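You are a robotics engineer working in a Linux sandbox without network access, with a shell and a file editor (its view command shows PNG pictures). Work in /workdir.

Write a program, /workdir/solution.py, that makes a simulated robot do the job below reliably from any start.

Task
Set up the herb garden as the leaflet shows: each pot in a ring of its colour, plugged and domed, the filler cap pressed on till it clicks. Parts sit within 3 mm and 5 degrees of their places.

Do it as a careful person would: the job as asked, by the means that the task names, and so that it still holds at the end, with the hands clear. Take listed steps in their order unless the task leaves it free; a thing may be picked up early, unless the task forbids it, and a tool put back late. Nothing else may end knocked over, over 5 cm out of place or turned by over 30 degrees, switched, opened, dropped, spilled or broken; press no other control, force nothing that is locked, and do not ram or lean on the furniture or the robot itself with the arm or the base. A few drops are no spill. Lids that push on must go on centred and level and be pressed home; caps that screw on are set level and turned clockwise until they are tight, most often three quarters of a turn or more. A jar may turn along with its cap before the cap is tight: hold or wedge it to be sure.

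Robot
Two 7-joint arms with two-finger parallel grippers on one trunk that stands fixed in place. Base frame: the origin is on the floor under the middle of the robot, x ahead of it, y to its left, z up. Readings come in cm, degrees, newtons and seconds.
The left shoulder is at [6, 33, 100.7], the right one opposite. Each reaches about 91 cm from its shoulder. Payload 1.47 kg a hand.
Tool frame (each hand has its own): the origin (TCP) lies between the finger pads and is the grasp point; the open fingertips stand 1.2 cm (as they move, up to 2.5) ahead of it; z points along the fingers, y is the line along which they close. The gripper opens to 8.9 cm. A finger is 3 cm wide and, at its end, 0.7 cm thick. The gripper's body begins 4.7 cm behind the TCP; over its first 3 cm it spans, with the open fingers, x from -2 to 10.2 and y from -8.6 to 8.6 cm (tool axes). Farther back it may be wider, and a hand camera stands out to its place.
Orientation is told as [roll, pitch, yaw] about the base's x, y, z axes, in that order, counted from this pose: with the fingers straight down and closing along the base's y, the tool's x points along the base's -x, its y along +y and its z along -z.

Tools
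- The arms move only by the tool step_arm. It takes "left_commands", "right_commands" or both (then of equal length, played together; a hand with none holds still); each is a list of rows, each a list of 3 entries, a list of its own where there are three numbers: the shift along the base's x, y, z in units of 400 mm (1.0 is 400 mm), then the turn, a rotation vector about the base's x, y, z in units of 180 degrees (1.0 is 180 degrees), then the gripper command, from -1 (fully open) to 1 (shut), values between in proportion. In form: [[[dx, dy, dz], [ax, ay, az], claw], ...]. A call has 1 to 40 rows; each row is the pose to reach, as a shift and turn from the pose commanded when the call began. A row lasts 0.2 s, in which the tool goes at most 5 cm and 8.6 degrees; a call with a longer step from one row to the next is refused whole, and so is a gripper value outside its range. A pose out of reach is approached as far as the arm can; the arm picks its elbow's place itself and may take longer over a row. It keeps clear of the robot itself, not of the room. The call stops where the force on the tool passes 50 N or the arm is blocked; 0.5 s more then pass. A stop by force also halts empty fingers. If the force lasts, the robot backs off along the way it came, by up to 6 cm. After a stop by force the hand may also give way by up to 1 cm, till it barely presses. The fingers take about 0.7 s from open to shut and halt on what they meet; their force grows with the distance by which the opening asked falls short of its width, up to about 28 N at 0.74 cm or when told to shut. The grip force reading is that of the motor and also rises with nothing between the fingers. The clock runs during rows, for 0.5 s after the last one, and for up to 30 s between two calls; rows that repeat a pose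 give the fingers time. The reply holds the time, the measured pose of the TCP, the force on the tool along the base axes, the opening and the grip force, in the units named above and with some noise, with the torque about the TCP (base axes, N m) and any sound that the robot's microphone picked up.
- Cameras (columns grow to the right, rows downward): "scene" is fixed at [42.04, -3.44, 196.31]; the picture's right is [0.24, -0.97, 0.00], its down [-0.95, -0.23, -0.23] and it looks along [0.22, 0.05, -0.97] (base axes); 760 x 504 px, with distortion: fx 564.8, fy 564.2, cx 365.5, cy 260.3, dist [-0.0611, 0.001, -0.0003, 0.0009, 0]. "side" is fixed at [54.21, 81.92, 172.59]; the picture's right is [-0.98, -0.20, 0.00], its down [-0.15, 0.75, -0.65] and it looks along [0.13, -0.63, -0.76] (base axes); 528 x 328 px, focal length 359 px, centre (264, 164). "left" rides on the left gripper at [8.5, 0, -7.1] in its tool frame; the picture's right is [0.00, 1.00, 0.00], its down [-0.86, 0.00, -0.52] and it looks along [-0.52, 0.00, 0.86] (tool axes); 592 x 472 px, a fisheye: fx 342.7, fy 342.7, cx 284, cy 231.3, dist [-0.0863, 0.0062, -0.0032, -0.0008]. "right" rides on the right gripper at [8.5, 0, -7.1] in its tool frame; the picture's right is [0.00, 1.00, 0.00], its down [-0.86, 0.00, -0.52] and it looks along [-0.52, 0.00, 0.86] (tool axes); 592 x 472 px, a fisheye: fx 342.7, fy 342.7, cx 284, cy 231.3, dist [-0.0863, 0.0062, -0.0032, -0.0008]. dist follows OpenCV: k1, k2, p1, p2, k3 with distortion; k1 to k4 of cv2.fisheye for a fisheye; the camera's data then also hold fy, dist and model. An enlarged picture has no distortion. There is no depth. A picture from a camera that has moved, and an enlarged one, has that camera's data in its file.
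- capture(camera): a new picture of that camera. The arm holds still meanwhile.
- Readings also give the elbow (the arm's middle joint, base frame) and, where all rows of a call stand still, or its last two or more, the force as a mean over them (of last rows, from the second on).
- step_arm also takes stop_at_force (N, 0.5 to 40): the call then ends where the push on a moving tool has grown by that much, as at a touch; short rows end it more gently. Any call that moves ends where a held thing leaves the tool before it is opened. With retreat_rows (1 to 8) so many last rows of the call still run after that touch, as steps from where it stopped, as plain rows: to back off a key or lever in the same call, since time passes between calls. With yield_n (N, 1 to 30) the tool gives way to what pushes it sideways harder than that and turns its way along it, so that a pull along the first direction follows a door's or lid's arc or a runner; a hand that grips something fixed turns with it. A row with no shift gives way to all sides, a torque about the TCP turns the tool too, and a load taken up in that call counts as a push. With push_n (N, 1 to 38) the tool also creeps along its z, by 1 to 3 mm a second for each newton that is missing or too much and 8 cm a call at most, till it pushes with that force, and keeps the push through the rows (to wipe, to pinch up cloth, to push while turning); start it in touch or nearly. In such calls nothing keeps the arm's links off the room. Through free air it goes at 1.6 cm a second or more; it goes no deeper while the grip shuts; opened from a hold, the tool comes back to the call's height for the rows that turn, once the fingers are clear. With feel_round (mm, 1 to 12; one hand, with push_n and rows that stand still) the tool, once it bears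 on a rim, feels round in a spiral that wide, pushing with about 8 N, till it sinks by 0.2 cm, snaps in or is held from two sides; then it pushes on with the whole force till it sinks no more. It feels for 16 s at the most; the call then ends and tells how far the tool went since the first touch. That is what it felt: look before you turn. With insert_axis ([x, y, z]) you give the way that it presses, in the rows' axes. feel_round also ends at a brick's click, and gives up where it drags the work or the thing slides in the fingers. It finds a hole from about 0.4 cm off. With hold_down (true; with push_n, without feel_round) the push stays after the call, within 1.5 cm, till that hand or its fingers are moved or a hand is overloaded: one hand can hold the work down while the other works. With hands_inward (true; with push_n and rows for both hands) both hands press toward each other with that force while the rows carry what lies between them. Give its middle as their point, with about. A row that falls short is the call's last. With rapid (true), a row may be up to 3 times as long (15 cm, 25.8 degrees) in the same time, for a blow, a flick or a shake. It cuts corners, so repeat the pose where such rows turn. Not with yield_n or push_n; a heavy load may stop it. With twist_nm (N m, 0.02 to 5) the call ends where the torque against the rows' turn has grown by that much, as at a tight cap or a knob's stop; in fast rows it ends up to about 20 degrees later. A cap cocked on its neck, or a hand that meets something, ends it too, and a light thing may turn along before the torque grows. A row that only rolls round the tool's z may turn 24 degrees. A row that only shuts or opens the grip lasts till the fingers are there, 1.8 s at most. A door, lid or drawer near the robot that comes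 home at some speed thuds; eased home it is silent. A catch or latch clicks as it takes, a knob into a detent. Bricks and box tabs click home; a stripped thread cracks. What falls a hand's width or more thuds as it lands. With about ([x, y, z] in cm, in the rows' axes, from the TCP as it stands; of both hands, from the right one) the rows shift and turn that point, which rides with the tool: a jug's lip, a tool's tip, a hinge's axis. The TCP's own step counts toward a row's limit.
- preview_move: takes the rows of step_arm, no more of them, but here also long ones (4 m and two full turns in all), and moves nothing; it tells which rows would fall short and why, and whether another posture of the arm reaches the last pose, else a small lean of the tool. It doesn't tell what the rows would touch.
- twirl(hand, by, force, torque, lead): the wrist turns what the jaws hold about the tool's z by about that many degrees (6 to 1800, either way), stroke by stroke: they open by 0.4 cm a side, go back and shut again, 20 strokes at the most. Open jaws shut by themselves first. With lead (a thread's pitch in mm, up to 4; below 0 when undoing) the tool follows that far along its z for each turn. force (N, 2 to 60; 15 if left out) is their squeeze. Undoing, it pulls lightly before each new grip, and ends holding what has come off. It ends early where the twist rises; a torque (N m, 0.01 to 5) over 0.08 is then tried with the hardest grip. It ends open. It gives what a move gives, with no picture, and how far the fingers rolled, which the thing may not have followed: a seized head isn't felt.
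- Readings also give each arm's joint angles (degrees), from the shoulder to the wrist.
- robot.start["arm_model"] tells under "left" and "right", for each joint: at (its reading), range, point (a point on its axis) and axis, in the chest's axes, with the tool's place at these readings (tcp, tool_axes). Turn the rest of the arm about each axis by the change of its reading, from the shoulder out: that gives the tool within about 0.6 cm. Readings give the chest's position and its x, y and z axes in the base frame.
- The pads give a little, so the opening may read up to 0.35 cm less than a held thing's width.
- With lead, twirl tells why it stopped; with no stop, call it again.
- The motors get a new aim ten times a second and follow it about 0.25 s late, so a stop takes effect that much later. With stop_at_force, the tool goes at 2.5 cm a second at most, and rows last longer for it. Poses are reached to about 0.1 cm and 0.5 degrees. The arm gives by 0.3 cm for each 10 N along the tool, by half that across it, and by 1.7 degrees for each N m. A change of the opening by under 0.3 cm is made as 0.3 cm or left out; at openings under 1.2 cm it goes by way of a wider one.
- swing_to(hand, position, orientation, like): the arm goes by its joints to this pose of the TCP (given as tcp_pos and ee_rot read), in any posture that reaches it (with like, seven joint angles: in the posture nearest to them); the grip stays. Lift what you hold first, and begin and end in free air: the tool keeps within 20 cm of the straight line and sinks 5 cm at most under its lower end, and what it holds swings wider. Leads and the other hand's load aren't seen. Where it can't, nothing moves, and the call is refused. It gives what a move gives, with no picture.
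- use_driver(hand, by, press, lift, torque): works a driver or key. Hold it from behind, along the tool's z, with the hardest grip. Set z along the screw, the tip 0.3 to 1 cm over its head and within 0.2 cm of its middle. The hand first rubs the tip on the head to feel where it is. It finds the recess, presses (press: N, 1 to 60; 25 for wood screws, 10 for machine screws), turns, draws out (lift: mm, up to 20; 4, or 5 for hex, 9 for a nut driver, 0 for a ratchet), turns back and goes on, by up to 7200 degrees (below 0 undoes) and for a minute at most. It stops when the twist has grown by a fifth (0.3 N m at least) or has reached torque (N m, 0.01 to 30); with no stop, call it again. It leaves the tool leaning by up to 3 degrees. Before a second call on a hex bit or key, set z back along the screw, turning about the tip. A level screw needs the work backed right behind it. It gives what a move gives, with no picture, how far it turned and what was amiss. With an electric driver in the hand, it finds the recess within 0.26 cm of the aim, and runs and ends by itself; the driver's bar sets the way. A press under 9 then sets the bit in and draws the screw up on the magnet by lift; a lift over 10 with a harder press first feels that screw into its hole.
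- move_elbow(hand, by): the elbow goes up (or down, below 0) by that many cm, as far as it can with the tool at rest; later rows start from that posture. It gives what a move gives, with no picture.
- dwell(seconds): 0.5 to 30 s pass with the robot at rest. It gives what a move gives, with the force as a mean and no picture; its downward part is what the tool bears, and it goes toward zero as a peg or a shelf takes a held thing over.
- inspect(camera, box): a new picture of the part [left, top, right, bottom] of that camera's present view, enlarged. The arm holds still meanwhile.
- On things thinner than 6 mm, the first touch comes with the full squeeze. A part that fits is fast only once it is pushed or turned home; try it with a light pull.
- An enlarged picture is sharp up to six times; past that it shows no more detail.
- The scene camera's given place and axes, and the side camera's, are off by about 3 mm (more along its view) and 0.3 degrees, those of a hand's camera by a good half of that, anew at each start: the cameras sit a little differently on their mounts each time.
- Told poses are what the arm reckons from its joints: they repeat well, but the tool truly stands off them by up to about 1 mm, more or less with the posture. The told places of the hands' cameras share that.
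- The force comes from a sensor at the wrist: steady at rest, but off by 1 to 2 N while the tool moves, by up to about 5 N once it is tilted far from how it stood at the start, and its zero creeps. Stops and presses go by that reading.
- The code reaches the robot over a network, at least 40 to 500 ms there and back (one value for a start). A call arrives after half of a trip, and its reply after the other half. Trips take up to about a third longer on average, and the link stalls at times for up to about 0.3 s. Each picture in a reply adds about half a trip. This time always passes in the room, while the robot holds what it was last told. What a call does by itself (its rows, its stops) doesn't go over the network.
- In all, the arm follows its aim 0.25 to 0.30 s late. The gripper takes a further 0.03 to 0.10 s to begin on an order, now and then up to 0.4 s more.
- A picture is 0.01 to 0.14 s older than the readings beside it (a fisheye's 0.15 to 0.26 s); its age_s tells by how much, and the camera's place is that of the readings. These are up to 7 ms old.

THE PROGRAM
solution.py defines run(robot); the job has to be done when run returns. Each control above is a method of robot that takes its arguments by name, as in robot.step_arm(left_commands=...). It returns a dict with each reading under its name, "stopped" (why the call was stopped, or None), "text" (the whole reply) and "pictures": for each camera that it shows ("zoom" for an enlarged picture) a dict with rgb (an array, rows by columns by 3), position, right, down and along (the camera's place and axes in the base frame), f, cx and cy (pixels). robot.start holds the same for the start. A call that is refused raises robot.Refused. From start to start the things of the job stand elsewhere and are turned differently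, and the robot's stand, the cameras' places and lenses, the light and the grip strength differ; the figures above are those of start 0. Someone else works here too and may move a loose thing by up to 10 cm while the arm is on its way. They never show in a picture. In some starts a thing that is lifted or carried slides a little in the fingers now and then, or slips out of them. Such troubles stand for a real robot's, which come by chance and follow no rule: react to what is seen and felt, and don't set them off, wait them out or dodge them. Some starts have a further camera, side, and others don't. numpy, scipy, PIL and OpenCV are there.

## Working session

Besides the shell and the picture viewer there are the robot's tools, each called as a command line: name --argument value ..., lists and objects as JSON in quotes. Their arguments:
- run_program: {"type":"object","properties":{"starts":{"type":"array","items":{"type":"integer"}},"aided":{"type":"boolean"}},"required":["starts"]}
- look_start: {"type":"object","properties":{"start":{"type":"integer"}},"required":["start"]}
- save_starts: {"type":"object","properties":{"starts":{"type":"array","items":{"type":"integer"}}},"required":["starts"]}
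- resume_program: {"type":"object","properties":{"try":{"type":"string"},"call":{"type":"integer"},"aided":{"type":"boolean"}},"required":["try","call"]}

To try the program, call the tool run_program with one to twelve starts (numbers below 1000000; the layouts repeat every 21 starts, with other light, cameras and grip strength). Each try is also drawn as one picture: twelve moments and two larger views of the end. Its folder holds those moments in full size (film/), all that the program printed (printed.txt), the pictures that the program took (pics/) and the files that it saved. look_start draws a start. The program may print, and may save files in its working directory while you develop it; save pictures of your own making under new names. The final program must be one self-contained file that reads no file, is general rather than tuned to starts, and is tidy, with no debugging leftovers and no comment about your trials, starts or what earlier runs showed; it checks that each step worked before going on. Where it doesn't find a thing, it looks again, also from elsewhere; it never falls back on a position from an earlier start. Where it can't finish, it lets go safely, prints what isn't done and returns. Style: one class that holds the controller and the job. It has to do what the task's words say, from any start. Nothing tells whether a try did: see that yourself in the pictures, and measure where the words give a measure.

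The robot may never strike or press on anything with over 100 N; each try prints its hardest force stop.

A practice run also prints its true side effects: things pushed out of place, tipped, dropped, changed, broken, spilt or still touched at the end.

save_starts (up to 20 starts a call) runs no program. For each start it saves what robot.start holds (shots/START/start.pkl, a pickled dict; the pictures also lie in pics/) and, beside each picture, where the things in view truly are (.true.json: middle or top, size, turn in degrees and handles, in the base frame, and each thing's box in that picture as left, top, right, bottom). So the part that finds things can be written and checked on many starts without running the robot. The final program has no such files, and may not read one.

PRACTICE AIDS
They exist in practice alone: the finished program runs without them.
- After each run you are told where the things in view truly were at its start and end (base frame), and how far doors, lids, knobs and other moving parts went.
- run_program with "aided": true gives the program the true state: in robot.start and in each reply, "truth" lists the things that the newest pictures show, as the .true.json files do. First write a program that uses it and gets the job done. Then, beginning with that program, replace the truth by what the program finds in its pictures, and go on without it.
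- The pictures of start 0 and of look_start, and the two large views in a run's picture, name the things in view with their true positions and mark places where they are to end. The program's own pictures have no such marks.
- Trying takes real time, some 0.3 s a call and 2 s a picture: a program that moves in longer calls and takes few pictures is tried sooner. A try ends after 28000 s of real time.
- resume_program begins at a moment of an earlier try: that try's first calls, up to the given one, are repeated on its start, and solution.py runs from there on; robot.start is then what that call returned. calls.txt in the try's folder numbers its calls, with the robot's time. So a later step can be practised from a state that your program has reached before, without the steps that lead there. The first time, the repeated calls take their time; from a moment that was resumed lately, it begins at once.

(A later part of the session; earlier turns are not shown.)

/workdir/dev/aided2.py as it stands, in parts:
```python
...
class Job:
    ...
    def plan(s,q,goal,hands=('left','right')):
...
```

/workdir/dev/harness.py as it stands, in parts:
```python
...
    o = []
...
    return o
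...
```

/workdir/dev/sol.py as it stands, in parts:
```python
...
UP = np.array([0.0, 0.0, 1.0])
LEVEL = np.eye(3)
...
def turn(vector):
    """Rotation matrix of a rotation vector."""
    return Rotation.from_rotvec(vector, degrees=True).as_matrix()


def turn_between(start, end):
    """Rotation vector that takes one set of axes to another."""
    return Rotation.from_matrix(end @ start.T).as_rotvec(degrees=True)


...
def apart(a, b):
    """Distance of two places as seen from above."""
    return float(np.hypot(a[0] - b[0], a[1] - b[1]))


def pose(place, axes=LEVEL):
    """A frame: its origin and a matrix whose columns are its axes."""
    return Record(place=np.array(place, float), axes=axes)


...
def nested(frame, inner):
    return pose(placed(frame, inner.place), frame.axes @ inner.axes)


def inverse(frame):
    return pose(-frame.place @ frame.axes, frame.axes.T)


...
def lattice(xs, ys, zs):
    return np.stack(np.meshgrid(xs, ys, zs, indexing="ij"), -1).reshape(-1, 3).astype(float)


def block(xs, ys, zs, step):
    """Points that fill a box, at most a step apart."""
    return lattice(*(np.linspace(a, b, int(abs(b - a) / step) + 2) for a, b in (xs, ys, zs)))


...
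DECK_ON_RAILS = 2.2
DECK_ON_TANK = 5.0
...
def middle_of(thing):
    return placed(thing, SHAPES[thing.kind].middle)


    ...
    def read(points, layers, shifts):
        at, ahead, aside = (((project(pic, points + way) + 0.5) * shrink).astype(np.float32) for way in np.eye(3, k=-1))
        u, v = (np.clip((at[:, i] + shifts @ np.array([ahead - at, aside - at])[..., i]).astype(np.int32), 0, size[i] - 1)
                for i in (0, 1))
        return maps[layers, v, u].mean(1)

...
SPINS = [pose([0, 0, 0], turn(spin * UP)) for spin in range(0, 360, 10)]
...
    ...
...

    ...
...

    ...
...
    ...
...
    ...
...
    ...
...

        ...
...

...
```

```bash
                     for side in (-1, 1) for a in arc for z in (tip - 0.3 + 0.3 * np.cos(a), tip - 3.9)])
    return Record(bodies=[half, half * [1, -1, 1]], outline="dark", count=120, marks=[], middle=(0, 0, 0))


def corner_grip(width, limit, tilt, setback):
    """Tool frame in a part's frame, with the fingers tilted from its axis and a corner of the pads at a height."""
    axes = tool_axes(0, tilt)
    sine, cosine = axes[0, 2], -axes[2, 2]
    way = 1 if cosine > 0 else -1
    corners = lattice([-1.25, 1.25], [0], [fingertip(width) - 0.3]) @ axes.T
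    corner = corners[np.argmin(way * corners[:, 2])]
    return pose(np.array([-np.sign(sine) * setback, 0, limit + 0.3 * way]) - corner, axes)


def clearance(points, posts):
    """Least distance of some points from some upright posts (rows of x, y, radius, top and the top's rounding)."""
    rounding = posts[:, 4]
    out = np.linalg.norm(points[:, None, :2] - posts[:, :2], axis=2) - posts[:, 2] + rounding
    over = points[:, 2:] - posts[:, 3] + rounding
    return (np.hypot(np.maximum(out, 0), np.maximum(over, 0)) + np.minimum(np.maximum(out, over), 0) - rounding).min()


def post_of(thing):
    """The upright post that holds a round part."""
    points, middle = placed(thing, surface_of(thing.kind)), middle_of(thing)
    rounding = {"pot": 0.6, "dome": 1.4}.get(thing.kind, 0.0)
    return [*middle[:2], np.linalg.norm(points[:, :2] - middle[:2], axis=1).max(), points[:, 2].max(), rounding]


def row(start, end, share, width):
    """A row of step_arm that goes a share of the way between two tool poses."""
    return [(share * (end.place - start.place) / 40).tolist(), (share * turn_between(start.axes, end.axes) / 180).tolist(),
            float(np.clip(1 - 2 * width / WIDEST, -1, 1))]


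class Gardener:
    """Works with one hand at a time, while the other waits aside. A step that fails raises RuntimeError."""

    def __init__(self, robot):
        self.robot = robot
        self.readings = robot.start
        self.hand = None
        self.aim = None
        self.width = WIDEST
        self.load = None
        self.camera_errors = {}
        self.table = TABLE_HEIGHT
        self.garden = None
        self.seats = []
        self.parts = []
        self.spots = []
        self.doubts = []

    # ------------------------------------------------------------ moving

    def tool(self):
        return tool_of(self.readings, self.hand)

    def opening(self):
        return self.readings[self.hand + "_width"]

    def move(self, target=None, width=None, step=4.5, guard=None):
        """Go straight to a tool pose. Tells whether a push of guard newtons stopped the tool on its way."""
        target = target or self.aim
        self.width = self.width if width is None else width
        count = int(max(np.linalg.norm(target.place - self.aim.place) / step,
                        np.linalg.norm(turn_between(self.aim.axes, target.axes)) / 8)) + 1
        rows = [row(self.aim, target, min(i / count, 1), self.width) for i in range(1, count + 2)]
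        self.readings = self.robot.step_arm(**{self.hand + "_commands": rows}, **({"stop_at_force": guard} if guard else {}))
        stopped = self.readings["stopped"]
        short = np.linalg.norm(self.tool().place - target.place) > 1.5
        self.aim = self.tool() if stopped or short else target
        if self.load and (self.opening() < self.load.width - 0.3 or "left the tool" in (stopped or "")):
            kind, self.load = self.load.part.kind, None
            raise RuntimeError(f"the {kind} slipped out of the fingers")
        if (stopped and not guard) or (short and not stopped):
            raise RuntimeError(f"the {self.hand} hand didn't get where it was sent")
        return bool(stopped)

    def route(self, start, end, load=None):
        """Tool poses that lead up, across and down from one to another, clear of what stands between them."""
        stops = [start, end]
        way = end.place[:2] - start.place[:2]
        if np.linalg.norm(turn_between(start.axes, end.axes)) > 80:
            halfway = (start.place + end.place) / 2
            stops.insert(1, pose(halfway, tool_axes(bearing(self.hand, halfway), 30)))
        points, top = hand_points(WIDEST if load is None else load.width), self.table + 12.5
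        if load:
            points = np.vstack([points, placed(load.hold, surface_of(load.part.kind))])
            posts = self.posts(without=load.part)
            along = np.clip((posts[:, :2] - start.place[:2]) @ way / (way @ way + 1e-9), 0, 1)
            gap = np.linalg.norm(posts[:, :2] - start.place[:2] - along[:, None] * way, axis=1) - posts[:, 2]
            top = posts[gap < (SHAPES[load.part.kind].radius + 4 if len(stops) == 2 else 15), 3].max() + 1.3
        hang = max(-(points @ (turn(share * turn_between(a.axes, b.axes)) @ a.axes)[2]).min()
                   for a, b in zip(stops, stops[1:]) for share in np.linspace(0, 1, 5))
        return [raised(stop, max(0, top + hang - stop.place[2])) for stop in stops] + [end]

    def travel(self, target, width=None):
        for i, stop in enumerate(self.route(self.aim, target, self.load)):
            if np.linalg.norm(stop.place - self.aim.place) > 0.2 or not np.allclose(stop.axes, self.aim.axes) or i == 1:
                self.move(stop, width if i else None)

    def swing(self, azimuth):
        """Go to a station by the joints, into the plain posture with the elbow up."""
        target = station(self.hand, azimuth)
        orientation = Rotation.from_matrix(target.axes @ FINGERS_DOWN).as_euler("xyz", degrees=True)
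        self.readings = self.robot.swing_to(hand=self.hand, position=target.place.tolist(), orientation=orientation.tolist(),
                                            like=[float(azimuth if self.hand == "right" else -azimuth), 20, 0, 110, 0, 30, 0])
        self.aim = self.tool() if self.readings["stopped"] else target

    def park(self):
        """Take the working hand out of the way and out of the fixed camera's view."""
        if self.hand:
            if apart(self.aim.place, SHOULDERS[self.hand]) > 42 and self.aim.place[2] < 105:
                self.travel(station(self.hand, bearing(self.hand, self.aim.place)), WIDEST)
            self.swing(46 if self.hand == "left" else -46)
            if self.hand not in self.camera_errors:
                self.calibrate()
            self.hand = None

    def use(self, hand, toward):
        """Make a hand the working one, and straighten its arm if it has wound itself up."""
        joints = self.readings[hand + "_joint angles"]
        if hand != self.hand or abs(joints[2]) > 65 or abs(joints[4]) > 85:
            self.park()
            self.hand, self.width = hand, WIDEST
            self.swing(bearing(hand, toward))

    # ------------------------------------------------------------ looking

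    def enlarge(self, camera, centre, half):
        """An enlarged picture of what lies within half of a centre."""
        first = self.robot.start["pictures"][camera]
        if camera in SHOULDERS:
            centre = placed(nested(tool_of(self.robot.start, camera), inverse(self.tool())), centre)
        corners = centre + lattice([-half, half], [-half, half], [0])[:, :2] @ [first["right"], first["down"]]
        pixels = np.clip(project(first, corners), 0, first["rgb"].shape[1::-1]).astype(int)
        box = pixels.min(0).tolist() + pixels.max(0).tolist()
        return prepared(self.robot.inspect(camera=camera, box=box)["pictures"]["zoom"])

    def calibrate(self):
        """Learn how the hand's camera sits on its mount from where it sees the fingers."""
        self.move(width=WIDEST)
        tool = self.tool()
        pic = self.enlarge(self.hand, tool.place, 6.0)
        pic["clear"][int(project(pic, placed(tool, [0, 4.4, -0.9]))[1]):] = 0
        seen = fit([pic], open_fingers(self.opening()), tool, leeway(0.5, 0.5), 0.7)
        if seen.match > 0.4:
            self.camera_errors[self.hand] = (tool.place - seen.place) @ tool.axes

    def look(self, centre, half):
        """A picture from the working hand, with the hand itself left out."""
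        pic, tool = self.enlarge(self.hand, centre, half), self.tool()
        pic["position"] = pic["position"] + tool.axes @ self.camera_errors.get(self.hand, np.zeros(3))
        body = lattice([2.8, -20], [-9, 9], [-4.6])
        return masked(pic, [placed(tool, points * [1.1, 1, 1] + [0, 0, 0.15]) for points in finger_blocks(self.opening() - 0.1) + [body]])

    def look_from(self, centre, half, distance, back=0.0, least_tilt=30):
        """Go to where the hand's camera is a distance from a centre, as nearly over it as can be, and look."""
        azimuth = bearing(self.hand, centre)
        for tilt in range(least_tilt, 76, 5):
            axes = tool_axes(azimuth, tilt)
            tool = pose(centre - axes @ (distance * SIGHT + CAMERA), axes)
            tool = raised(tool, max(0, self.table + 15 - tool.place[2]))
            if in_reach(self.hand, tool):
                self.travel(pose(tool.place - back * heading(azimuth), axes), WIDEST)
                return self.look(centre, half)
        raise RuntimeError("the place to look at is out of reach")

    def nearest_hand(self, place):
        return min(SHOULDERS, key=lambda hand: apart(place, SHOULDERS[hand]) - 10 * (hand == self.hand))

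    def overviews(self, big, by_hand):
        """Yields pictures that cover the table between them, each with the centre and half the width of its patch."""
        tiles = lattice([60, 84], np.arange(-54, 67, 24), [self.table + 2])
        if by_hand:
            for centre in tiles[np.argsort(tiles[:, 1], kind="stable")]:
                self.use("left" if centre[1] > 0 else "right", centre)
                yield self.look_from(centre, 30 if big else 17, 50, least_tilt=60), centre, 12
        elif big:
            self.park()
            yield prepared(self.robot.capture(camera="scene")["pictures"]["scene"]), tiles.mean(0), 60
        else:
            self.park()
            for centre in tiles:
                yield self.enlarge("scene", centre, 17), centre, 12

    def examine(self, thing, stances, freedom):
        """Measure a thing from two sides. Gives the frame that the pictures bear out best, and the pictures."""
        shape, middle = SHAPES[thing.kind], middle_of(thing)
        pics = [self.look_from(middle, shape.radius + 5, 21 + shape.radius, back) for back in (8, 0)]
        return self.identify(pics, thing, stances, freedom), pics

    def identify(self, pics, thing, stances, freedom):
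        shape = SHAPES[thing.kind]
        tries = search(pics[-1], shape, [thing.colour] if thing.colour else shape.colours, middle_of(thing), 3.5, stances)
        frames = [fit(pics, shape, frame, freedom, 0.6) for frame in tries[:min(2 * len(stances), 14)]]
        return max(frames, key=lambda frame: frame.support * frame.match, default=Record(match=0.0, support=0.0))

    def find_large(self, kind, heights, known=None):
        """Measure the tank or the deck: where it is thought to be, else where some camera finds it."""
        shape = SHAPES[kind]
        stances = [(self.table + height, turn(yaw * UP)) for height in heights for yaw in range(-30, 31, 3)]
        for source in ("memory", "scene", "hand")[known is None:]:
            tries = [known] if source == "memory" else sorted(
                (frame for pic, centre, half in self.overviews(True, source == "hand")
                 for frame in search(pic, shape, shape.colours, centre, half, stances)), key=lambda frame: -frame.score)
            for guess in tries[:1] + [frame for frame in tries if apart(frame.place, tries[0].place) > 6][:1]:
                thing = Record(kind=kind, colour=None, place=guess.place, axes=guess.axes)
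                self.use(self.nearest_hand(thing.place + [0, 15, 0]), thing.place)
                seen, pics = self.examine(thing, stances, leeway(1, 1, 4 if kind == "deck" else 0, 3))
                if seen.match > 0.5:
                    thing.place, thing.axes = seen.place, seen.axes
                    return thing, pics
        raise RuntimeError(f"the {kind} can't be found")

    def survey(self, by_hand=False):
        """List the loose parts that are still needed. Where upright ones don't suffice, look for fallen ones."""
        views = list(self.overviews(False, by_hand))
        self.parts = []
        for kind, colour in dict.fromkeys((seat.kind, seat.colour) for seat in self.seats if not seat.filled):
            need = sum(seat.kind == kind and seat.colour == colour and not seat.filled for seat in self.seats)
            floors = self.table + TRAY_FLOOR, self.garden.place[2]
            found = self.spot_parts(views, kind, colour, [(floors[0], LEVEL)])
            if sum(part.quality > 0.35 for part in found) < need:
                found = self.spot_parts(views, kind, colour, [resting(kind, floor, axes) for floor in floors
                                                              for axes in [LEVEL] + upset_axes()])
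            self.parts += found[:need]

    def spot_parts(self, views, kind, colour, stances):
        """What looks like loose parts of one sort in some overviews, the likeliest first."""
        shape, found = SHAPES[kind], []
        seated = [middle_of(thing) for thing in self.seated() if thing.kind == kind]
        for pic, centre, half in views:
            tried = []
            for frame in search(pic, shape, [colour], centre, half + 1, stances):
                middle = placed(frame, shape.middle)
                if len(tried) < 14 and frame.score > 0.4 and all(apart(middle, other) > 2.5 for other in tried + seated):
                    tried.append(middle)
                    seen = fit([pic], shape, frame, leeway(0.4, 0.05, 8 * (lean_of(frame) > 1)))
                    doubts = sum(other == kind and apart(middle, place) < 2.5 for other, place in self.doubts)
                    found.append(Record(kind=kind, colour=colour, place=seen.place, axes=seen.axes, tries=0,
                                        quality=frame.score * seen.match * 0.6**doubts))
        parts = []
        for part in sorted(found, key=lambda part: -part.quality):
            if part.quality > 0.12 and all(apart(middle_of(part), middle_of(other)) > 2.5 for other in parts):
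                parts.append(part)
        return parts

    def measure(self, part):
        """Find out just how a loose part stands or lies."""
        shape, thought = SHAPES[part.kind], middle_of(part)
        on_deck = (np.abs(placed(inverse(self.garden), thought) - [0, 1.75, 0])[:2] < [9, 14]).all()
        floor = self.garden.place[2] if on_deck else self.table + TRAY_FLOOR
        seen, pics = self.examine(part, [resting(part.kind, floor, LEVEL)], leeway(0.5, 0.7, 6))
        if seen.match < 0.6 or lean_of(seen) > 6 or lean_of(part) > 6:
            floors = [floor, floor + 1.5, floor - 1.5] if on_deck else [floor]
            seen = self.identify(pics, part, [resting(part.kind, z, axes) for z in floors for axes in [LEVEL] + upset_axes()],
                                 leeway(0.5, 1.0, 12, 12))
        if seen.match < 0.45:
            self.doubts.append((part.kind, thought))
            raise RuntimeError(f"the {part.kind} isn't where it was seen")
        if lean_of(seen) < 6:
            seen = fit(pics, shape, pose(placed(seen, shape.middle) - shape.middle), leeway(0.3, 0.4), 0.2)
        part.place, part.axes = seen.place, seen.axes
        error = (middle_of(part) - thought) * [1, 1, 0]
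        if np.linalg.norm(error) < 2:
            for other in self.parts:
                other.place = other.place + error * (other is not part)

    def refit_garden(self, pic):
        """Follow the small shifts of the light tank. Tells whether the picture shows it where it was."""
        things = self.seated()
        covers = [placed(thing, body) for thing in things for body in SHAPES[thing.kind].bodies[thing.kind == "pot":]]
        if self.load:
            covers += [placed(nested(self.tool(), self.load.hold), 1.1 * surface_of(self.load.part.kind))]
        seen = fit([masked(pic, covers)], SHAPES["deck"], self.garden, leeway(0.3, 0, 0, 0.4), 0.5)
        if seen.match > 0.4:
            self.garden = pose(seen.place, seen.axes)
        return seen.match > 0.4

    # ------------------------------------------------------------ planning

    def seat_frame(self, seat):
        return pose(placed(self.garden, seat.at))

    def seated(self):
        return [Record(kind=seat.kind, **vars(self.seat_frame(seat))) for seat in self.seats if seat.filled]

    def posts(self, without=None):
        """All that is known to stand on the table, and the table itself, as upright posts."""
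        posts = [[70, 0, 500, self.table, 0]] + [post_of(thing) for thing in self.parts + self.seated() if thing is not without]
        if self.garden:
            deck = self.garden.place[2]
            posts += [[*at[:2], 3.4, deck, 0] for at in placed(self.garden, block((-5.2, 5.2), (-8.7, 12.2), (0, 0), 5.3)[::2])]
            posts += [[*self.garden.place[:2], 1.05, deck + 2.8, 0]] * bool(self.seats)
        return np.array(posts)

    def spin_costs(self, hand, frame, grip, width, without):
        """What it costs to have the tool in a grip on a part in a frame, for each spin round the part's axis."""
        posts = self.posts(without)
        gap = np.linalg.norm(posts[:, :2] - frame.place[:2], axis=1)
        posts = posts[(gap - posts[:, 2] < 14) & ((gap > 0.9) | (posts[:, 2] > 3))]
        points, costs = hand_points(width), []
        for spin in SPINS:
            tool = nested(nested(frame, spin), grip)
            cost = strain(hand, tool)
            if cost < np.inf:
                room = clearance(placed(tool, points), posts)
                cost += 4 * max(0, 0.7 - room) + 15 * max(0, -room) if room > -0.4 else np.inf
            costs.append(cost)
        return np.array(costs)

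    def plans(self, part, goals):
        """Ways to bring a part into one of some frames (each with its cost), the best first."""
        data, plans = GRIPS[part.kind], []
        tilts = range(20, 61, 5) if lean_of(part) < 6 else [t for t in range(-165, 170, 10) if not 75 < abs(t) < 105]
        for hand, tilt, setback in ((h, t, s) for h in SHOULDERS for t in tilts for s in data.setbacks):
            if abs(tilt) > 90 and not data.foot:
                continue
            width, limit = data.top if abs(tilt) < 90 else data.foot
            slant = np.radians(tilt)
            grip = corner_grip(width, limit, tilt, setback + 0.7 * (abs(np.cos(slant)) - abs(np.sin(slant))))
            taking = self.spin_costs(hand, part, grip, width + 1.5, part)
            for cost, goal in goals if taking.min() < np.inf else []:
                leaving = self.spin_costs(hand, goal, grip, width + 0.7, part)
                i, j = [np.argmin(taking + leaving)] * 2 if part.kind == "deck" else (taking.argmin(), leaving.argmin())
                cost += taking[i] + leaving[j] + 0.02 * min(abs(tilt - 30), 40) + 0.3 * setback + 0.4 * (hand != self.hand)
                if cost < np.inf:
                    plans.append(Record(cost=cost, hand=hand, width=width, grip=grip, goal=goal,
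                                        start=nested(part, SPINS[i]), end=nested(goal, SPINS[j])))
        return sorted(plans, key=lambda plan: plan.cost)

    def stopovers(self, part, seat):
        """Frames in which a part may be left for a better grip: places that parts have been taken from."""
        posts, target, goals = self.posts(part)[1:], self.seat_frame(seat).place, []
        hand = min(SHOULDERS, key=lambda hand: apart(target, SHOULDERS[hand]))
        free = [spot for spot in self.spots if (np.linalg.norm(posts[:, :2] - spot.place[:2], axis=1) - posts[:, 2]).min() > 3.5]

        def cost_of(spot):
            return 0.03 * apart(spot.place, part.place) + 0.3 * max(0, apart(spot.place, SHOULDERS[hand]) - 75) + 2 * (spot.kind != part.kind)

        for spot in sorted(free, key=cost_of)[:3]:
            goals.append((10 + cost_of(spot), pose(spot.place)))
            for side in (-100, 100) if lean_of(part) > 40 else ():
                height, axes = resting(part.kind, spot.place[2], leaning(bearing(hand, spot.place) + side, 90))
                goals.append((20 + cost_of(spot), pose([*(spot.place - axes @ SHAPES[part.kind].middle)[:2], height], axes)))
        return goals

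    def choose(self, part, goals):
        """The best plan that the arm can follow all the way."""
        for plan in self.plans(part, goals)[:12]:
            self.use(plan.hand, part.place)
            taking, leaving = nested(plan.start, plan.grip), nested(plan.end, plan.grip)
            load = Record(part=part, hold=inverse(plan.grip), width=plan.width)
            stops = [self.aim] + self.route(self.aim, taking) + self.route(taking, leaving, load)
            rows = [row(self.aim, pose(a.place + share * (b.place - a.place), turn(share * turn_between(a.axes, b.axes)) @ a.axes),
                        1, self.width) for a, b in zip(stops, stops[1:]) for share in (1 / 3, 2 / 3, 1)]
            if "every row is in reach" in self.robot.preview_move(**{self.hand + "_commands": rows})["text"]:
                return plan
        raise RuntimeError(f"there is no way to take the {part.kind} as it lies")

    # ------------------------------------------------------------ handling

    def take(self, part, plan):
        tool = nested(plan.start, plan.grip)
        self.travel(raised(tool, 3 if lean_of(part) < 6 else 5), plan.width + 1.5)
        if self.move(tool, step=0.5, guard=5) and self.tool().place[2] > tool.place[2] + 0.5:
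            raise RuntimeError(f"the fingers met something on their way to the {part.kind}")
        self.move(width=plan.width - GRIPS[part.kind].squeeze)
        if not -0.35 < self.opening() - plan.width < (0.3 if lean_of(part) < 6 else 1.2):
            self.move(width=plan.width + 1.5)
            raise RuntimeError(f"the fingers missed the {part.kind}")
        hold = nested(inverse(self.tool()), plan.start)
        hold.place[1] = 0
        self.load = Record(part=part, hold=hold, width=self.opening(), origin=plan.start)
        if lean_of(part) < 6 and part.place[2] < self.table + 1 and all(apart(part.place, spot.place) > 2 for spot in self.spots):
            self.spots.append(Record(kind=part.kind, place=part.place))

    def tool_for(self, frame):
        """The tool pose that brings the held part into a frame."""
        return nested(frame, inverse(self.load.hold))

    def refit_hold(self, pic, freedom, reach):
        """Find out whether the held part has slid in the fingers."""
        tool = self.tool()
        seen = fit([pic], SHAPES[self.load.part.kind], nested(tool, self.load.hold), freedom, reach)
        if seen.match > 0.5:
            self.load.hold = nested(inverse(tool), seen)
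        return seen.match > 0.5

    def lower(self, frame):
        """Lower the held part till it bears on something. Gives how far over the frame that was."""
        tool = self.tool_for(frame)
        self.move(raised(tool, -0.8), step=0.4, guard=4)
        return self.tool().place[2] - tool.place[2]

    def release(self):
        part, frame, width = self.load.part, nested(self.tool(), self.load.hold), self.load.width
        part.place, part.axes, self.load = frame.place, frame.axes, None
        self.move(width=width + 0.85)
        self.move(raised(self.aim, 6), step=2)

    def set_down(self, frame):
        self.travel(self.tool_for(raised(frame, 2)))
        self.lower(frame)
        self.release()

    def let_go(self):
        """After a mishap: put back what is still held, or failing that set it down on what lies below."""
        if self.load:
            try:
                self.set_down(self.load.origin)
            except (RuntimeError, self.robot.Refused):
                if self.load:
                    self.move(raised(self.aim, self.table - self.aim.place[2]), step=1, guard=4)
                    self.release()

    def attempt(self, count, step, *arguments):
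        """Repeat a step till it tells that it is done, at most count times."""
        for _ in range(count):
            try:
                if step(*arguments):
                    return True
            except (RuntimeError, self.robot.Refused) as trouble:
                print(f"Starting this step anew: {trouble}.")
                self.let_go()
                self.parts = []
        return False

    # ------------------------------------------------------------ the job

    def seat_deck(self):
        """Put the deck on the tank, low corner first, since it fits closely. Tells whether it sits there."""
        heights = DECK_ON_RAILS, DECK_ON_TANK
        last = self.spots[0] if self.spots else None
        if last:
            deck, _ = self.find_large("deck", heights)
            if apart(deck.place, last.place) > 4:
                self.take(deck, plan := self.choose(deck, [(0, last)]))
                self.set_down(plan.end)
        self.garden, _ = self.find_large("tank", [DECK_ON_TANK], self.garden)
        self.table = self.garden.place[2] - DECK_ON_TANK
        deck, _ = self.find_large("deck", heights[:1], last)
        self.spots = [pose(deck.place, deck.axes)]
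        plan = self.choose(deck, [(0, self.garden)])
        self.take(deck, plan)
        self.load.hold = nested(inverse(nested(pose([0, 0, 0]), pose([0, 0, 0]))), nested(self.load.hold, nested(inverse(plan.start), deck)))
        self.load.origin = self.spots[0]

        def deck_at(inward, height, slant):
            axes = turn(slant * np.array([2.0, -3.2, 0.0]))
            return nested(self.garden, pose(DECK_CORNER + [inward, inward, height] - axes @ DECK_CORNER, axes))

        self.travel(self.tool_for(deck_at(0.35, 2.2, 1)))
        if not self.refit_hold(self.look(middle_of(self.garden), 15), leeway(0.5, 0.3, 3, 5), 1.2):
            raise RuntimeError("the deck has turned too far in the fingers")
        self.move(self.tool_for(deck_at(0.35, 1.7, 1)), step=1)
        if self.move(self.tool_for(deck_at(0.35, 0.55, 1)), step=0.4, guard=5):
            raise RuntimeError("the deck met the tank's rim")
        self.move(self.tool_for(deck_at(-0.1, 0.55, 1)), step=0.15)
        self.move(self.tool_for(deck_at(-0.1, 0.55, 0)), step=0.2)
        if self.lower(self.garden) > 0.45:
            raise RuntimeError("the deck didn't sink into the tank")
        self.release()
        deck, pics = self.find_large("deck", heights[1:], deck)
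        if lean_of(deck) > 1 or abs(deck.place[2] - self.garden.place[2]) > 0.4 or apart(deck.place, self.garden.place) > 1:
            raise RuntimeError("the deck doesn't sit in the tank")
        self.garden, self.spots = pose(deck.place, turn(turn_between(LEVEL, deck.axes) * UP)), []
        rings = [max(POT_COLOURS, key=lambda colour: colour_share(pics, placed(deck, circle(2.6, 0, at)), colour)) for at in RINGS]
        self.seats = [Record(kind=kind, colour=colour if kind == "pot" else SHAPES[kind].colours[0],
                             at=at + SEATS[kind][0] * UP, filled=False, searches=0)
                      for kind in SEATS for at, colour in ([(NECK, None)] if kind == "cap" else zip(RINGS, rings))]
        return True

    def fill(self, seat):
        """Bring a part to a seat, or at least to where it can be taken better. Tells whether it sits there."""
        def suitable():
            return [part for part in self.parts if (part.kind, part.colour) == (seat.kind, seat.colour)]

        if not suitable():
            seat.searches += 1
            self.survey()
            if not suitable() or seat.searches % 4 == 0:
                self.survey(by_hand=True)
            if not suitable():
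                raise RuntimeError(f"no {seat.kind} can be found")
        part = min(suitable(), key=lambda part: (part.tries, -part.place[1]))

        def goals():
            return [(0, self.seat_frame(seat))] * bool(lean_of(part) < 40) + self.stopovers(part, seat)

        rough = self.plans(part, goals()[:2]) if lean_of(part) < 6 else []
        self.use(rough[0].hand if rough else self.nearest_hand(part.place), part.place)
        self.measure(part)
        plan = self.choose(part, goals())
        self.take(part, plan)
        if apart(plan.goal.place, self.seat_frame(seat).place) > 0.1:
            self.set_down(plan.end)
            return False
        self.insert(seat, plan.end.axes)
        seat.filled = self.sits(seat, self.look(middle_of(part), 9))
        if seat.filled:
            self.parts = [other for other in self.parts if other is not part]
        return seat.filled

    def insert(self, seat, axes):
        """Lower the held part into its seat and let go."""
        def frame(height):
            return pose(self.seat_frame(seat).place + height * UP, axes)

        height = SEATS[seat.kind][1] - SEATS[seat.kind][0] + 1.3
        self.travel(self.tool_for(frame(height)))
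        for _ in range(3):
            pic = self.look(frame(height).place, 10)
            if not self.refit_garden(pic):
                self.let_go()
                self.garden, _ = self.find_large("deck", [DECK_ON_TANK], self.garden)
                raise RuntimeError("the garden has been moved")
            self.refit_hold(pic, leeway((0.25, 0.03), 0.25, (1, 4), 1, self.tool().axes), 0.4)
            self.move(self.tool_for(frame(height - 0.5)), step=1)
            if self.lower(frame(0)) < 0.95:
                return self.release()
            self.move(self.tool_for(frame(height)), step=1)
        raise RuntimeError(f"the {seat.kind} doesn't go in")

    def sits(self, seat, pic):
        """Whether the picture shows a part in its seat."""
        frame, shape = self.seat_frame(seat), SHAPES[seat.kind]
        seen = fit([pic], Record(**dict(vars(shape), bodies=[])), frame, leeway(0.3, 0.3, 2))
        return seen.match > 0.45 and apart(seen.place, frame.place) < 0.35 and abs(seen.place[2] - frame.place[2]) < 0.9

    def press_cap(self):
        """Press the cap home with the shut fingers. Tells whether it clicked."""
        frame, options = self.seat_frame(self.seats[-1]), []
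        for hand in SHOULDERS:
            for tilt in range(20, 61, 5):
                grip = corner_grip(0, 1.9, tilt, 0)
                costs = self.spin_costs(hand, frame, grip, 0, None)
                options.append((costs.min() + 0.03 * tilt + 0.5 * (hand != self.hand), hand, nested(nested(frame, SPINS[costs.argmin()]), grip)))
        _, hand, tool = min(options, key=lambda option: option[0])
        self.use(hand, frame.place)
        self.travel(raised(tool, 2), 0)
        self.move(raised(tool, -0.5), step=0.25, guard=3)
        clicked = "click" in self.readings.get("heard", "")
        for _ in range(12):
            if clicked or self.readings[hand + "_wrist_force"][2] > 38:
                break
            self.move(raised(self.aim, -0.15))
            clicked = "click" in self.readings.get("heard", "")
        self.move(raised(self.aim, 6), step=2)
        return clicked

    def run(self):
        for self.hand in SHOULDERS:
            self.aim = self.tool()
            self.park()
        undone = []
        if self.attempt(5, self.seat_deck):
            for seat in self.seats:
                below = [other for other in self.seats if apart(other.at, seat.at) < 1 and other.at[2] < seat.at[2]]
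                if not (all(other.filled for other in below) and self.attempt(8, self.fill, seat)):
                    undone.append(f"a {seat.kind} is missing")
            if self.seats[-1].filled and not self.attempt(2, self.press_cap):
                undone.append("the cap didn't click")
        else:
            undone.append("the deck isn't on the tank, so nothing else is set up")
        self.park()
        print("Not done: " + "; ".join(undone) + "." if undone else "The herb garden is set up.")


def run(robot):
    Gardener(robot).run()
EOF
cat > dev/harness.py <<'EOF'


# ================================================================ harness (development only)
import sys, pickle, time, builtins, traceback
LOGF = open('log.txt', 'w'); LOG = []; TRUTH = [None]; JOB = [None]
def say(*a): builtins.print(*a, file=LOGF, flush=True)
def print(*a): say('>>>', *a); builtins.print(*a)
def r2(v, n=2): return np.round(np.asarray(v, float), n).tolist()
def caller(skip=()):
    f = sys._getframe(2); names = []
    while f and len(names) < 3:
        n = f.f_code.co_name
        if not n.startswith(('<', 'w_')) and n not in skip: names.append(n)
        f = f.f_back
    return '<'.join(names)
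NAMES = dict(tank='tank', deck='deck', pot='net pot', plug='plug', dome='dome', cap='filler cap')
def true_near(kind, frame, truth):
    T = [t for t in truth or [] if NAMES[kind] in t['name']]
    if not T: return ''
    m = placed(frame, SHAPES[kind].middle)
    t = min(T, key=lambda t: apart(t['centre'], m))
    if apart(t['centre'], m) > 4: return 'true: none near'
    z = frame.place[2] - t['foot_top_z'][0] - {'tank': 5, 'deck': .6}.get(kind, 0)
    s = f"err {r2(m[:2] - t['centre'][:2])} dz {z:.2f} truetilt {t.get('tilt')}"
    if kind in ('tank', 'deck'): s += f" dyaw {np.degrees(np.arctan2(frame.axes[1, 0], frame.axes[0, 0])) - t['yaw'] - 90:.1f}"
    return s
class Proxy:
    def __init__(s, robot): s.r = robot; s.start = robot.start; s.Refused = robot.Refused; TRUTH[0] = robot.start.get('truth')
    def __getattr__(s, name):
        def w_call(**k):
            try: r = getattr(s.r, name)(**k)
            except s.Refused as e: say('REFUSED', name, e); raise
            if r.get('truth'): TRUTH[0] = r['truth']
            j = JOB[0]
            if name in ('step_arm', 'swing_to'):
                h = j.hand; t = tool_of(r, h)
                say(f"  {caller(('move',))} {h[0]} {r2(t.place)} w {r[h + '_width']} {r[h + '_grip_force']} F {r[h + '_wrist_force']} q {np.round(r[h + '_joint angles']).astype(int).tolist()} t {r['clock']}",
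                    ('STOP ' + r['stopped'][:75]) if r['stopped'] else '', ('HEARD ' + r['heard']) if r.get('heard') else '')
                if j.load and r.get('truth'): say('        held', true_near(j.load.part.kind, nested(t, j.load.hold), r['truth']))
            elif name == 'preview_move':
                if 'every row is in reach' not in r['text']: say('  PREVIEW', r['text'][:400])
            elif name in ('inspect', 'capture'):
                pic = list(r['pictures'].values())[0]; pic['index'] = len(LOG)
                LOG.append(dict(tag=caller(('enlarge', 'look', 'look_from', 'examine')), cam=k['camera'], pic=dict(pic), truth=r.get('truth'), hand=j.hand,
                                state={k: v for k, v in j.readings.items() if k not in ('pictures', 'arm_model', 'truth')}, errors=dict(j.camera_errors), fits=[],
                                garden=j.garden and pose(j.garden.place, j.garden.axes), seats=[dict(vars(x)) for x in j.seats],
                                load=j.load and dict(kind=j.load.part.kind, hold=j.load.hold)))
                say('  PIC', len(LOG) - 1, LOG[-1]['tag'], k['camera'])
            return r
        return w_call
_fit = fit
def w_fit(pics, shape, start, freedom, *a, **k):
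    r = _fit(pics, shape, start, freedom, *a, **k)
    kind = next((n for n, s in SHAPES.items() if s.marks is shape.marks), None); who = caller()
    LOG[pics[-1]['index']]['fits'].append(dict(kind=kind, who=who, start=pose(start.place, start.axes), out=r, pics=[p['index'] for p in pics]))
    if not who.startswith(('spot_parts', 'identify')):
        say(f"    fit {who} {kind} m {r.match:.2f} n {r.support:.0f} moved {r2(r.place - start.place)} {r2(turn_between(start.axes, r.axes), 1)}", true_near(kind, r, TRUTH[0]) if kind else '')
    return r
fit = w_fit
def wrap(name, show):
    f = getattr(Gardener, name)
    def w_method(self, *a, **k):
        t = time.process_time(); r = f(self, *a, **k); say(f"== {name} [{time.process_time() - t:.1f}s]", show(self, r, *a)); return r
    setattr(Gardener, name, w_method)
def tilt_az(plan):
    o = []
    for f in (plan.start, plan.end):
        t = nested(f, plan.grip); o.append((round(float(np.degrees(np.arctan2(t.axes[0, 1], -t.axes[1, 1])))), round(float(np.degrees(np.arctan2(t.axes[2, 0], -t.axes[2, 2]))))))
    return o
wrap('identify', lambda s, r, pics, thing, st, fr: f"{thing.kind} m {r.match:.2f} n {r.support:.0f} " + (f"{r2(r.place)} lean {lean_of(r):.1f} " + true_near(thing.kind, r, TRUTH[0]) if r.match else ''))
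wrap('survey', lambda s, r, *a: ' '.join(f"\n      {p.colour} {p.kind} {r2(middle_of(p), 1)} lean {lean_of(p):.0f} q {p.quality:.2f}" for p in s.parts))
wrap('choose', lambda s, r, part, goals: f"{part.kind} {r.hand} cost {r.cost:.2f} az/tilt {tilt_az(r)} to {r2(r.end.place, 1)} lean {lean_of(r.end):.0f}")
wrap('lower', lambda s, r, *a: f"dz {r:.2f}")
wrap('sits', lambda s, r, seat, *a: f"{seat.kind} {r}")
wrap('fill', lambda s, r, seat: f"{seat.colour} {seat.kind} {r}\n")
#EXTRA
def run(robot):
    JOB[0] = Gardener(Proxy(robot))
    try: JOB[0].run()
    except BaseException: say(traceback.format_exc()); raise
    finally:
        for e in LOG: e['pic']['rgb'] = cv2.imencode('.png', e['pic']['rgb'])[1]
        pickle.dump(dict(log=LOG), open('log.pkl', 'wb'))
EOF
cat > dev/build.py <<'EOF'
import sys
s=open('/workdir/dev/sol.py').read()
if len(sys.argv)>1:
    h=open('/workdir/dev/harness.py').read()
    for e in sys.argv[2:]: h=h.replace('#EXTRA',open('/workdir/dev/'+e).read()+'\n#EXTRA')
    s+=h
compile(s,'solution.py','exec'); open('/workdir/solution.py','w').write(s)
EOF
python3 dev/build.py dev && python3 -c "import ast,sys; print(sys.version)"; python3 -m pyflakes dev/sol.py 2>&1 | head
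```

```text
3.13.15 (main, Aug  5 2026, 12:25:43) [GCC 15.3.0]
python3.13: No module named pyflakes
```

```bash
cd /workdir && python3 - <<'E'
s=open('dev/sol.py').read()
def rep(a,b,n=1):
    global s
    assert s.count(a)>=1,a
    assert n==0 or s.count(a)==n,(a,s.count(a))
    s=s.replace(a,b)
rep('''plans.append(Record(cost=cost, hand=hand, width=width, grip=grip, goal=goal,
                                        start=nested(part, SPINS[i]), end=nested(goal, SPINS[j])))''',
'''plans.append(Record(cost=cost, hand=hand, width=width, grip=nested(SPINS[i], grip), end=nested(goal, SPINS[j - i])))''')
rep("nested(plan.start, plan.grip), nested(plan.end","nested(part, plan.grip), nested(plan.end")
rep("tool = nested(plan.start, plan.grip)","tool = nested(part, plan.grip)")
rep("hold = nested(inverse(self.tool()), plan.start)","hold = nested(inverse(self.tool()), part)")
rep("origin=plan.start)","origin=pose(part.place, part.axes))")
rep("plan.goal.place","plan.end.place")
a=s.index("        heights = DECK_ON_RAILS, DECK_ON_TANK"); b=s.index("        def deck_at(")
s=s[:a]+'''        if self.rails:
            deck, _ = self.find_large("deck", [DECK_ON_RAILS, DECK_ON_TANK])
            if apart(deck.place, self.garden.place) < 24:
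                self.take(deck, self.choose(deck, [(0, self.rails)]))
                self.set_down(self.rails)
        self.garden, _ = self.find_large("tank", [DECK_ON_TANK], self.garden)
        self.table = self.garden.place[2] - DECK_ON_TANK
        deck, _ = self.find_large("deck", [DECK_ON_RAILS])
        self.rails = self.rails or pose(deck.place, deck.axes)
        self.take(deck, self.choose(deck, [(0, self.garden)]))

'''+s[b:]
rep('self.find_large("deck", heights[1:], deck)','self.find_large("deck", [DECK_ON_TANK], deck)')
rep("self.garden, self.spots = pose(deck.place, turn(turn_between(LEVEL, deck.axes) * UP)), []","self.garden = pose(deck.place, turn(turn_between(LEVEL, deck.axes) * UP))")
rep("        self.garden = None\n","        self.garden = None\n        self.rails = None\n")
rep("self.look(middle_of(self.garden), 15)","self.look(self.garden.place, 16)")
rep("block((-5.2, 5.2), (-8.7, 12.2), (0, 0), 5.3)[::2]","lattice([-5.2, 0, 5.2], np.linspace(-8.7, 12.2, 5), [0])")
rep("3].max() + 1.3","3].max() + 1.6")
rep("axes=seen.axes, tries=0,","axes=seen.axes, doubts=doubts,")
rep("(part.tries, -part.place[1]))\n","(part.doubts, -part.place[1]))\n        self.doubts.append((part.kind, middle_of(part)))\n")
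rep("            self.doubts.append((part.kind, thought))\n","")
open('dev/sol.py','w').write(s)
h=open('dev/harness.py').read()
h=h.replace("def tilt_az(plan):","def tilt_az(plan, part):").replace("(plan.start, plan.end)","(part, plan.end)").replace("tilt_az(r)","tilt_az(r, part)")
open('dev/harness.py','w').write(h)
E
python3 dev/build.py dev
```

```text
(no output)
```

run_program --starts '[2,10]' --aided true

```text
start 2: the program ran to its end; ended at 653 s after 439 calls; force stops 0; side effects: none; picture: runs/010_start2/film.png
truly, at the start (base frame, cm): herb garden tank middle [76.4, 18.2, 78.7], turned -91.0 degrees; pot deck middle [78.2, 48.0, 79.3], turned -90.0 degrees; green net pot middle [58.0, 57.0, 78.5], turned -90.0 degrees; peat plug middle [62.1, 28.5, 78.9], turned -90.0 degrees; grow dome middle [62.1, -2.5, 78.7], turned -101.0 degrees; yellow net pot middle [58.0, 39.0, 78.5], turned -90.0 degrees; peat plug middle [57.3, 24.5, 78.9], turned -90.0 degrees; grow dome middle [68.4, -9.1, 78.7], turned -101.0 degrees; purple net pot middle [65.2, 48.0, 78.5], turned -90.0 degrees; peat plug middle [62.1, 20.5, 78.9], turned -90.0 degrees; grow dome middle [60.2, -13.1, 78.7], turned -101.0 degrees; purple net pot middle [65.2, 57.0, 78.5], turned -90.0 degrees; peat plug middle [56.1, 13.6, 78.9], turned -110.0 degrees; grow dome middle [66.2, -18.5, 78.7], turned -18.0 degrees; green net pot middle [65.2, 39.0, 78.5], turned -90.0 degrees; peat plug middle [62.1, 12.5, 78.9], turned -90.0 degrees
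truly, at the end (base frame, cm): herb garden tank middle [76.4, 18.2, 78.7], turned -91.0 degrees; pot deck middle [76.5, 18.2, 82.1], turned -91.0 degrees; green net pot middle [80.6, 27.7, 80.3], turned -109.0 degrees; peat plug middle [80.6, 27.8, 81.1], turned -90.0 degrees; grow dome middle [80.7, 27.7, 83.6], turned -71.0 degrees; yellow net pot middle [72.6, 12.7, 80.3], turned -119.0 degrees; peat plug middle [72.8, 27.9, 81.1], turned -79.0 degrees; grow dome middle [72.7, 27.8, 83.6], turned -71.0 degrees; purple net pot middle [80.3, 12.7, 80.3], turned -120.0 degrees; peat plug middle [80.5, 20.1, 81.1], turned -89.0 degrees; grow dome middle [80.4, 20.2, 83.6], turned -70.0 degrees; purple net pot middle [72.8, 27.8, 80.3], turned -111.0 degrees; peat plug middle [72.6, 20.4, 81.1], turned -70.0 degrees; grow dome middle [72.6, 20.4, 83.6], turned 12.0 degrees; green net pot middle [72.6, 20.3, 80.3], turned -108.0 degrees; peat plug middle [80.3, 12.9, 81.1], turned -92.0 degrees
Starting this step anew: the right hand didn't get where it was sent.
Starting this step anew: the right hand didn't get where it was sent.
Not done: the cap didn't click.

start 10: the program ran to its end; ended at 2351 s after 1616 calls; force stops 0; side effects: none; picture: runs/010_start10/film.png
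truly, at the start (base frame, cm): herb garden tank middle [86.2, 13.0, 78.7], turned -90.0 degrees; pot deck middle [88.2, 43.0, 79.3], turned -90.0 degrees; green net pot middle [68.0, 52.0, 78.5], turned -90.0 degrees; peat plug middle [72.1, 23.5, 78.9], turned -90.0 degrees; grow dome middle [67.4, -7.4, 78.7], turned 112.0 degrees; yellow net pot middle [68.0, 34.0, 78.5], turned -90.0 degrees; peat plug middle [67.3, 19.5, 78.9], turned -90.0 degrees; grow dome middle [74.8, -11.4, 78.7], turned -90.0 degrees; purple net pot middle [75.2, 43.0, 78.5], turned -90.0 degrees; peat plug middle [72.1, 15.5, 78.9], turned -90.0 degrees; grow dome middle [67.4, -16.9, 78.7], turned -90.0 degrees; purple net pot middle [75.2, 52.0, 78.5], turned -90.0 degrees; peat plug middle [67.3, 11.5, 78.9], turned -90.0 degrees; grow dome middle [74.9, -22.2, 78.7], turned -90.0 degrees; green net pot middle [75.2, 34.0, 78.5], turned -90.0 degrees; peat plug middle [72.1, 7.5, 78.9], turned -90.0 degrees
truly, at the end (base frame, cm): herb garden tank middle [85.8, 12.9, 78.7], turned -90.0 degrees; pot deck middle [85.9, 12.8, 82.1], turned -90.0 degrees; green net pot middle [89.7, 22.3, 80.3], turned -115.0 degrees; peat plug middle [89.6, 22.3, 81.1], turned -89.0 degrees; grow dome middle [89.7, 22.3, 83.6], turned 131.0 degrees; yellow net pot middle [66.4, -10.3, 78.6], turned -75.0 degrees; peat plug middle [81.9, 22.4, 81.1], turned -91.0 degrees; grow dome middle [82.1, 7.3, 83.3], turned -55.0 degrees; purple net pot middle [89.9, 7.4, 80.3], turned -121.0 degrees; peat plug middle [89.8, 14.9, 81.1], turned -84.0 degrees; grow dome middle [89.7, 14.7, 83.6], turned -41.0 degrees; purple net pot middle [82.0, 22.3, 80.3], turned -122.0 degrees; peat plug middle [82.0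, 14.7, 81.1], turned -81.0 degrees; grow dome middle [89.9, 7.3, 83.6], turned -56.0 degrees; green net pot middle [82.0, 14.7, 80.3], turned -101.0 degrees; peat plug middle [89.8, 7.3, 81.1], turned -91.0 degrees
Starting this step anew: the deck doesn't sit in the tank.
Starting this step anew: the deck doesn't sit in the tank.
Starting this step anew: the garden has been moved.
Starting this step anew: the garden has been moved.
Starting this step anew: the deck can't be found.
Starting this step anew: the dome isn't where it was seen.
Starting this step anew: the dome doesn't go in.
Starting this step anew: the dome isn't where it was seen.
Starting this step anew: the dome isn't where it was seen.
Starting this step anew: the dome isn't where it was seen.
Starting this step anew: the dome isn't where it was seen.
Starting this step anew: the dome isn't where it was seen.
Starting this step anew: the dome isn't where it was seen.
Starting this step anew: the dome isn't where it was seen.
Starting this step anew: the dome isn't where it was seen.
Starting this step anew: the deck can't be found.
Starting this step anew: the deck can't be found.
Starting this step anew: the deck can't be found.
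Starting this step anew: the deck can't be found.
Starting this step anew: the deck can't be found.
Starting this step anew: the deck can't be found.
Starting this step anew: the deck can't be found.
Starting this step anew: no cap can be found.
Not done: a dome is missing; a cap is missing.
```

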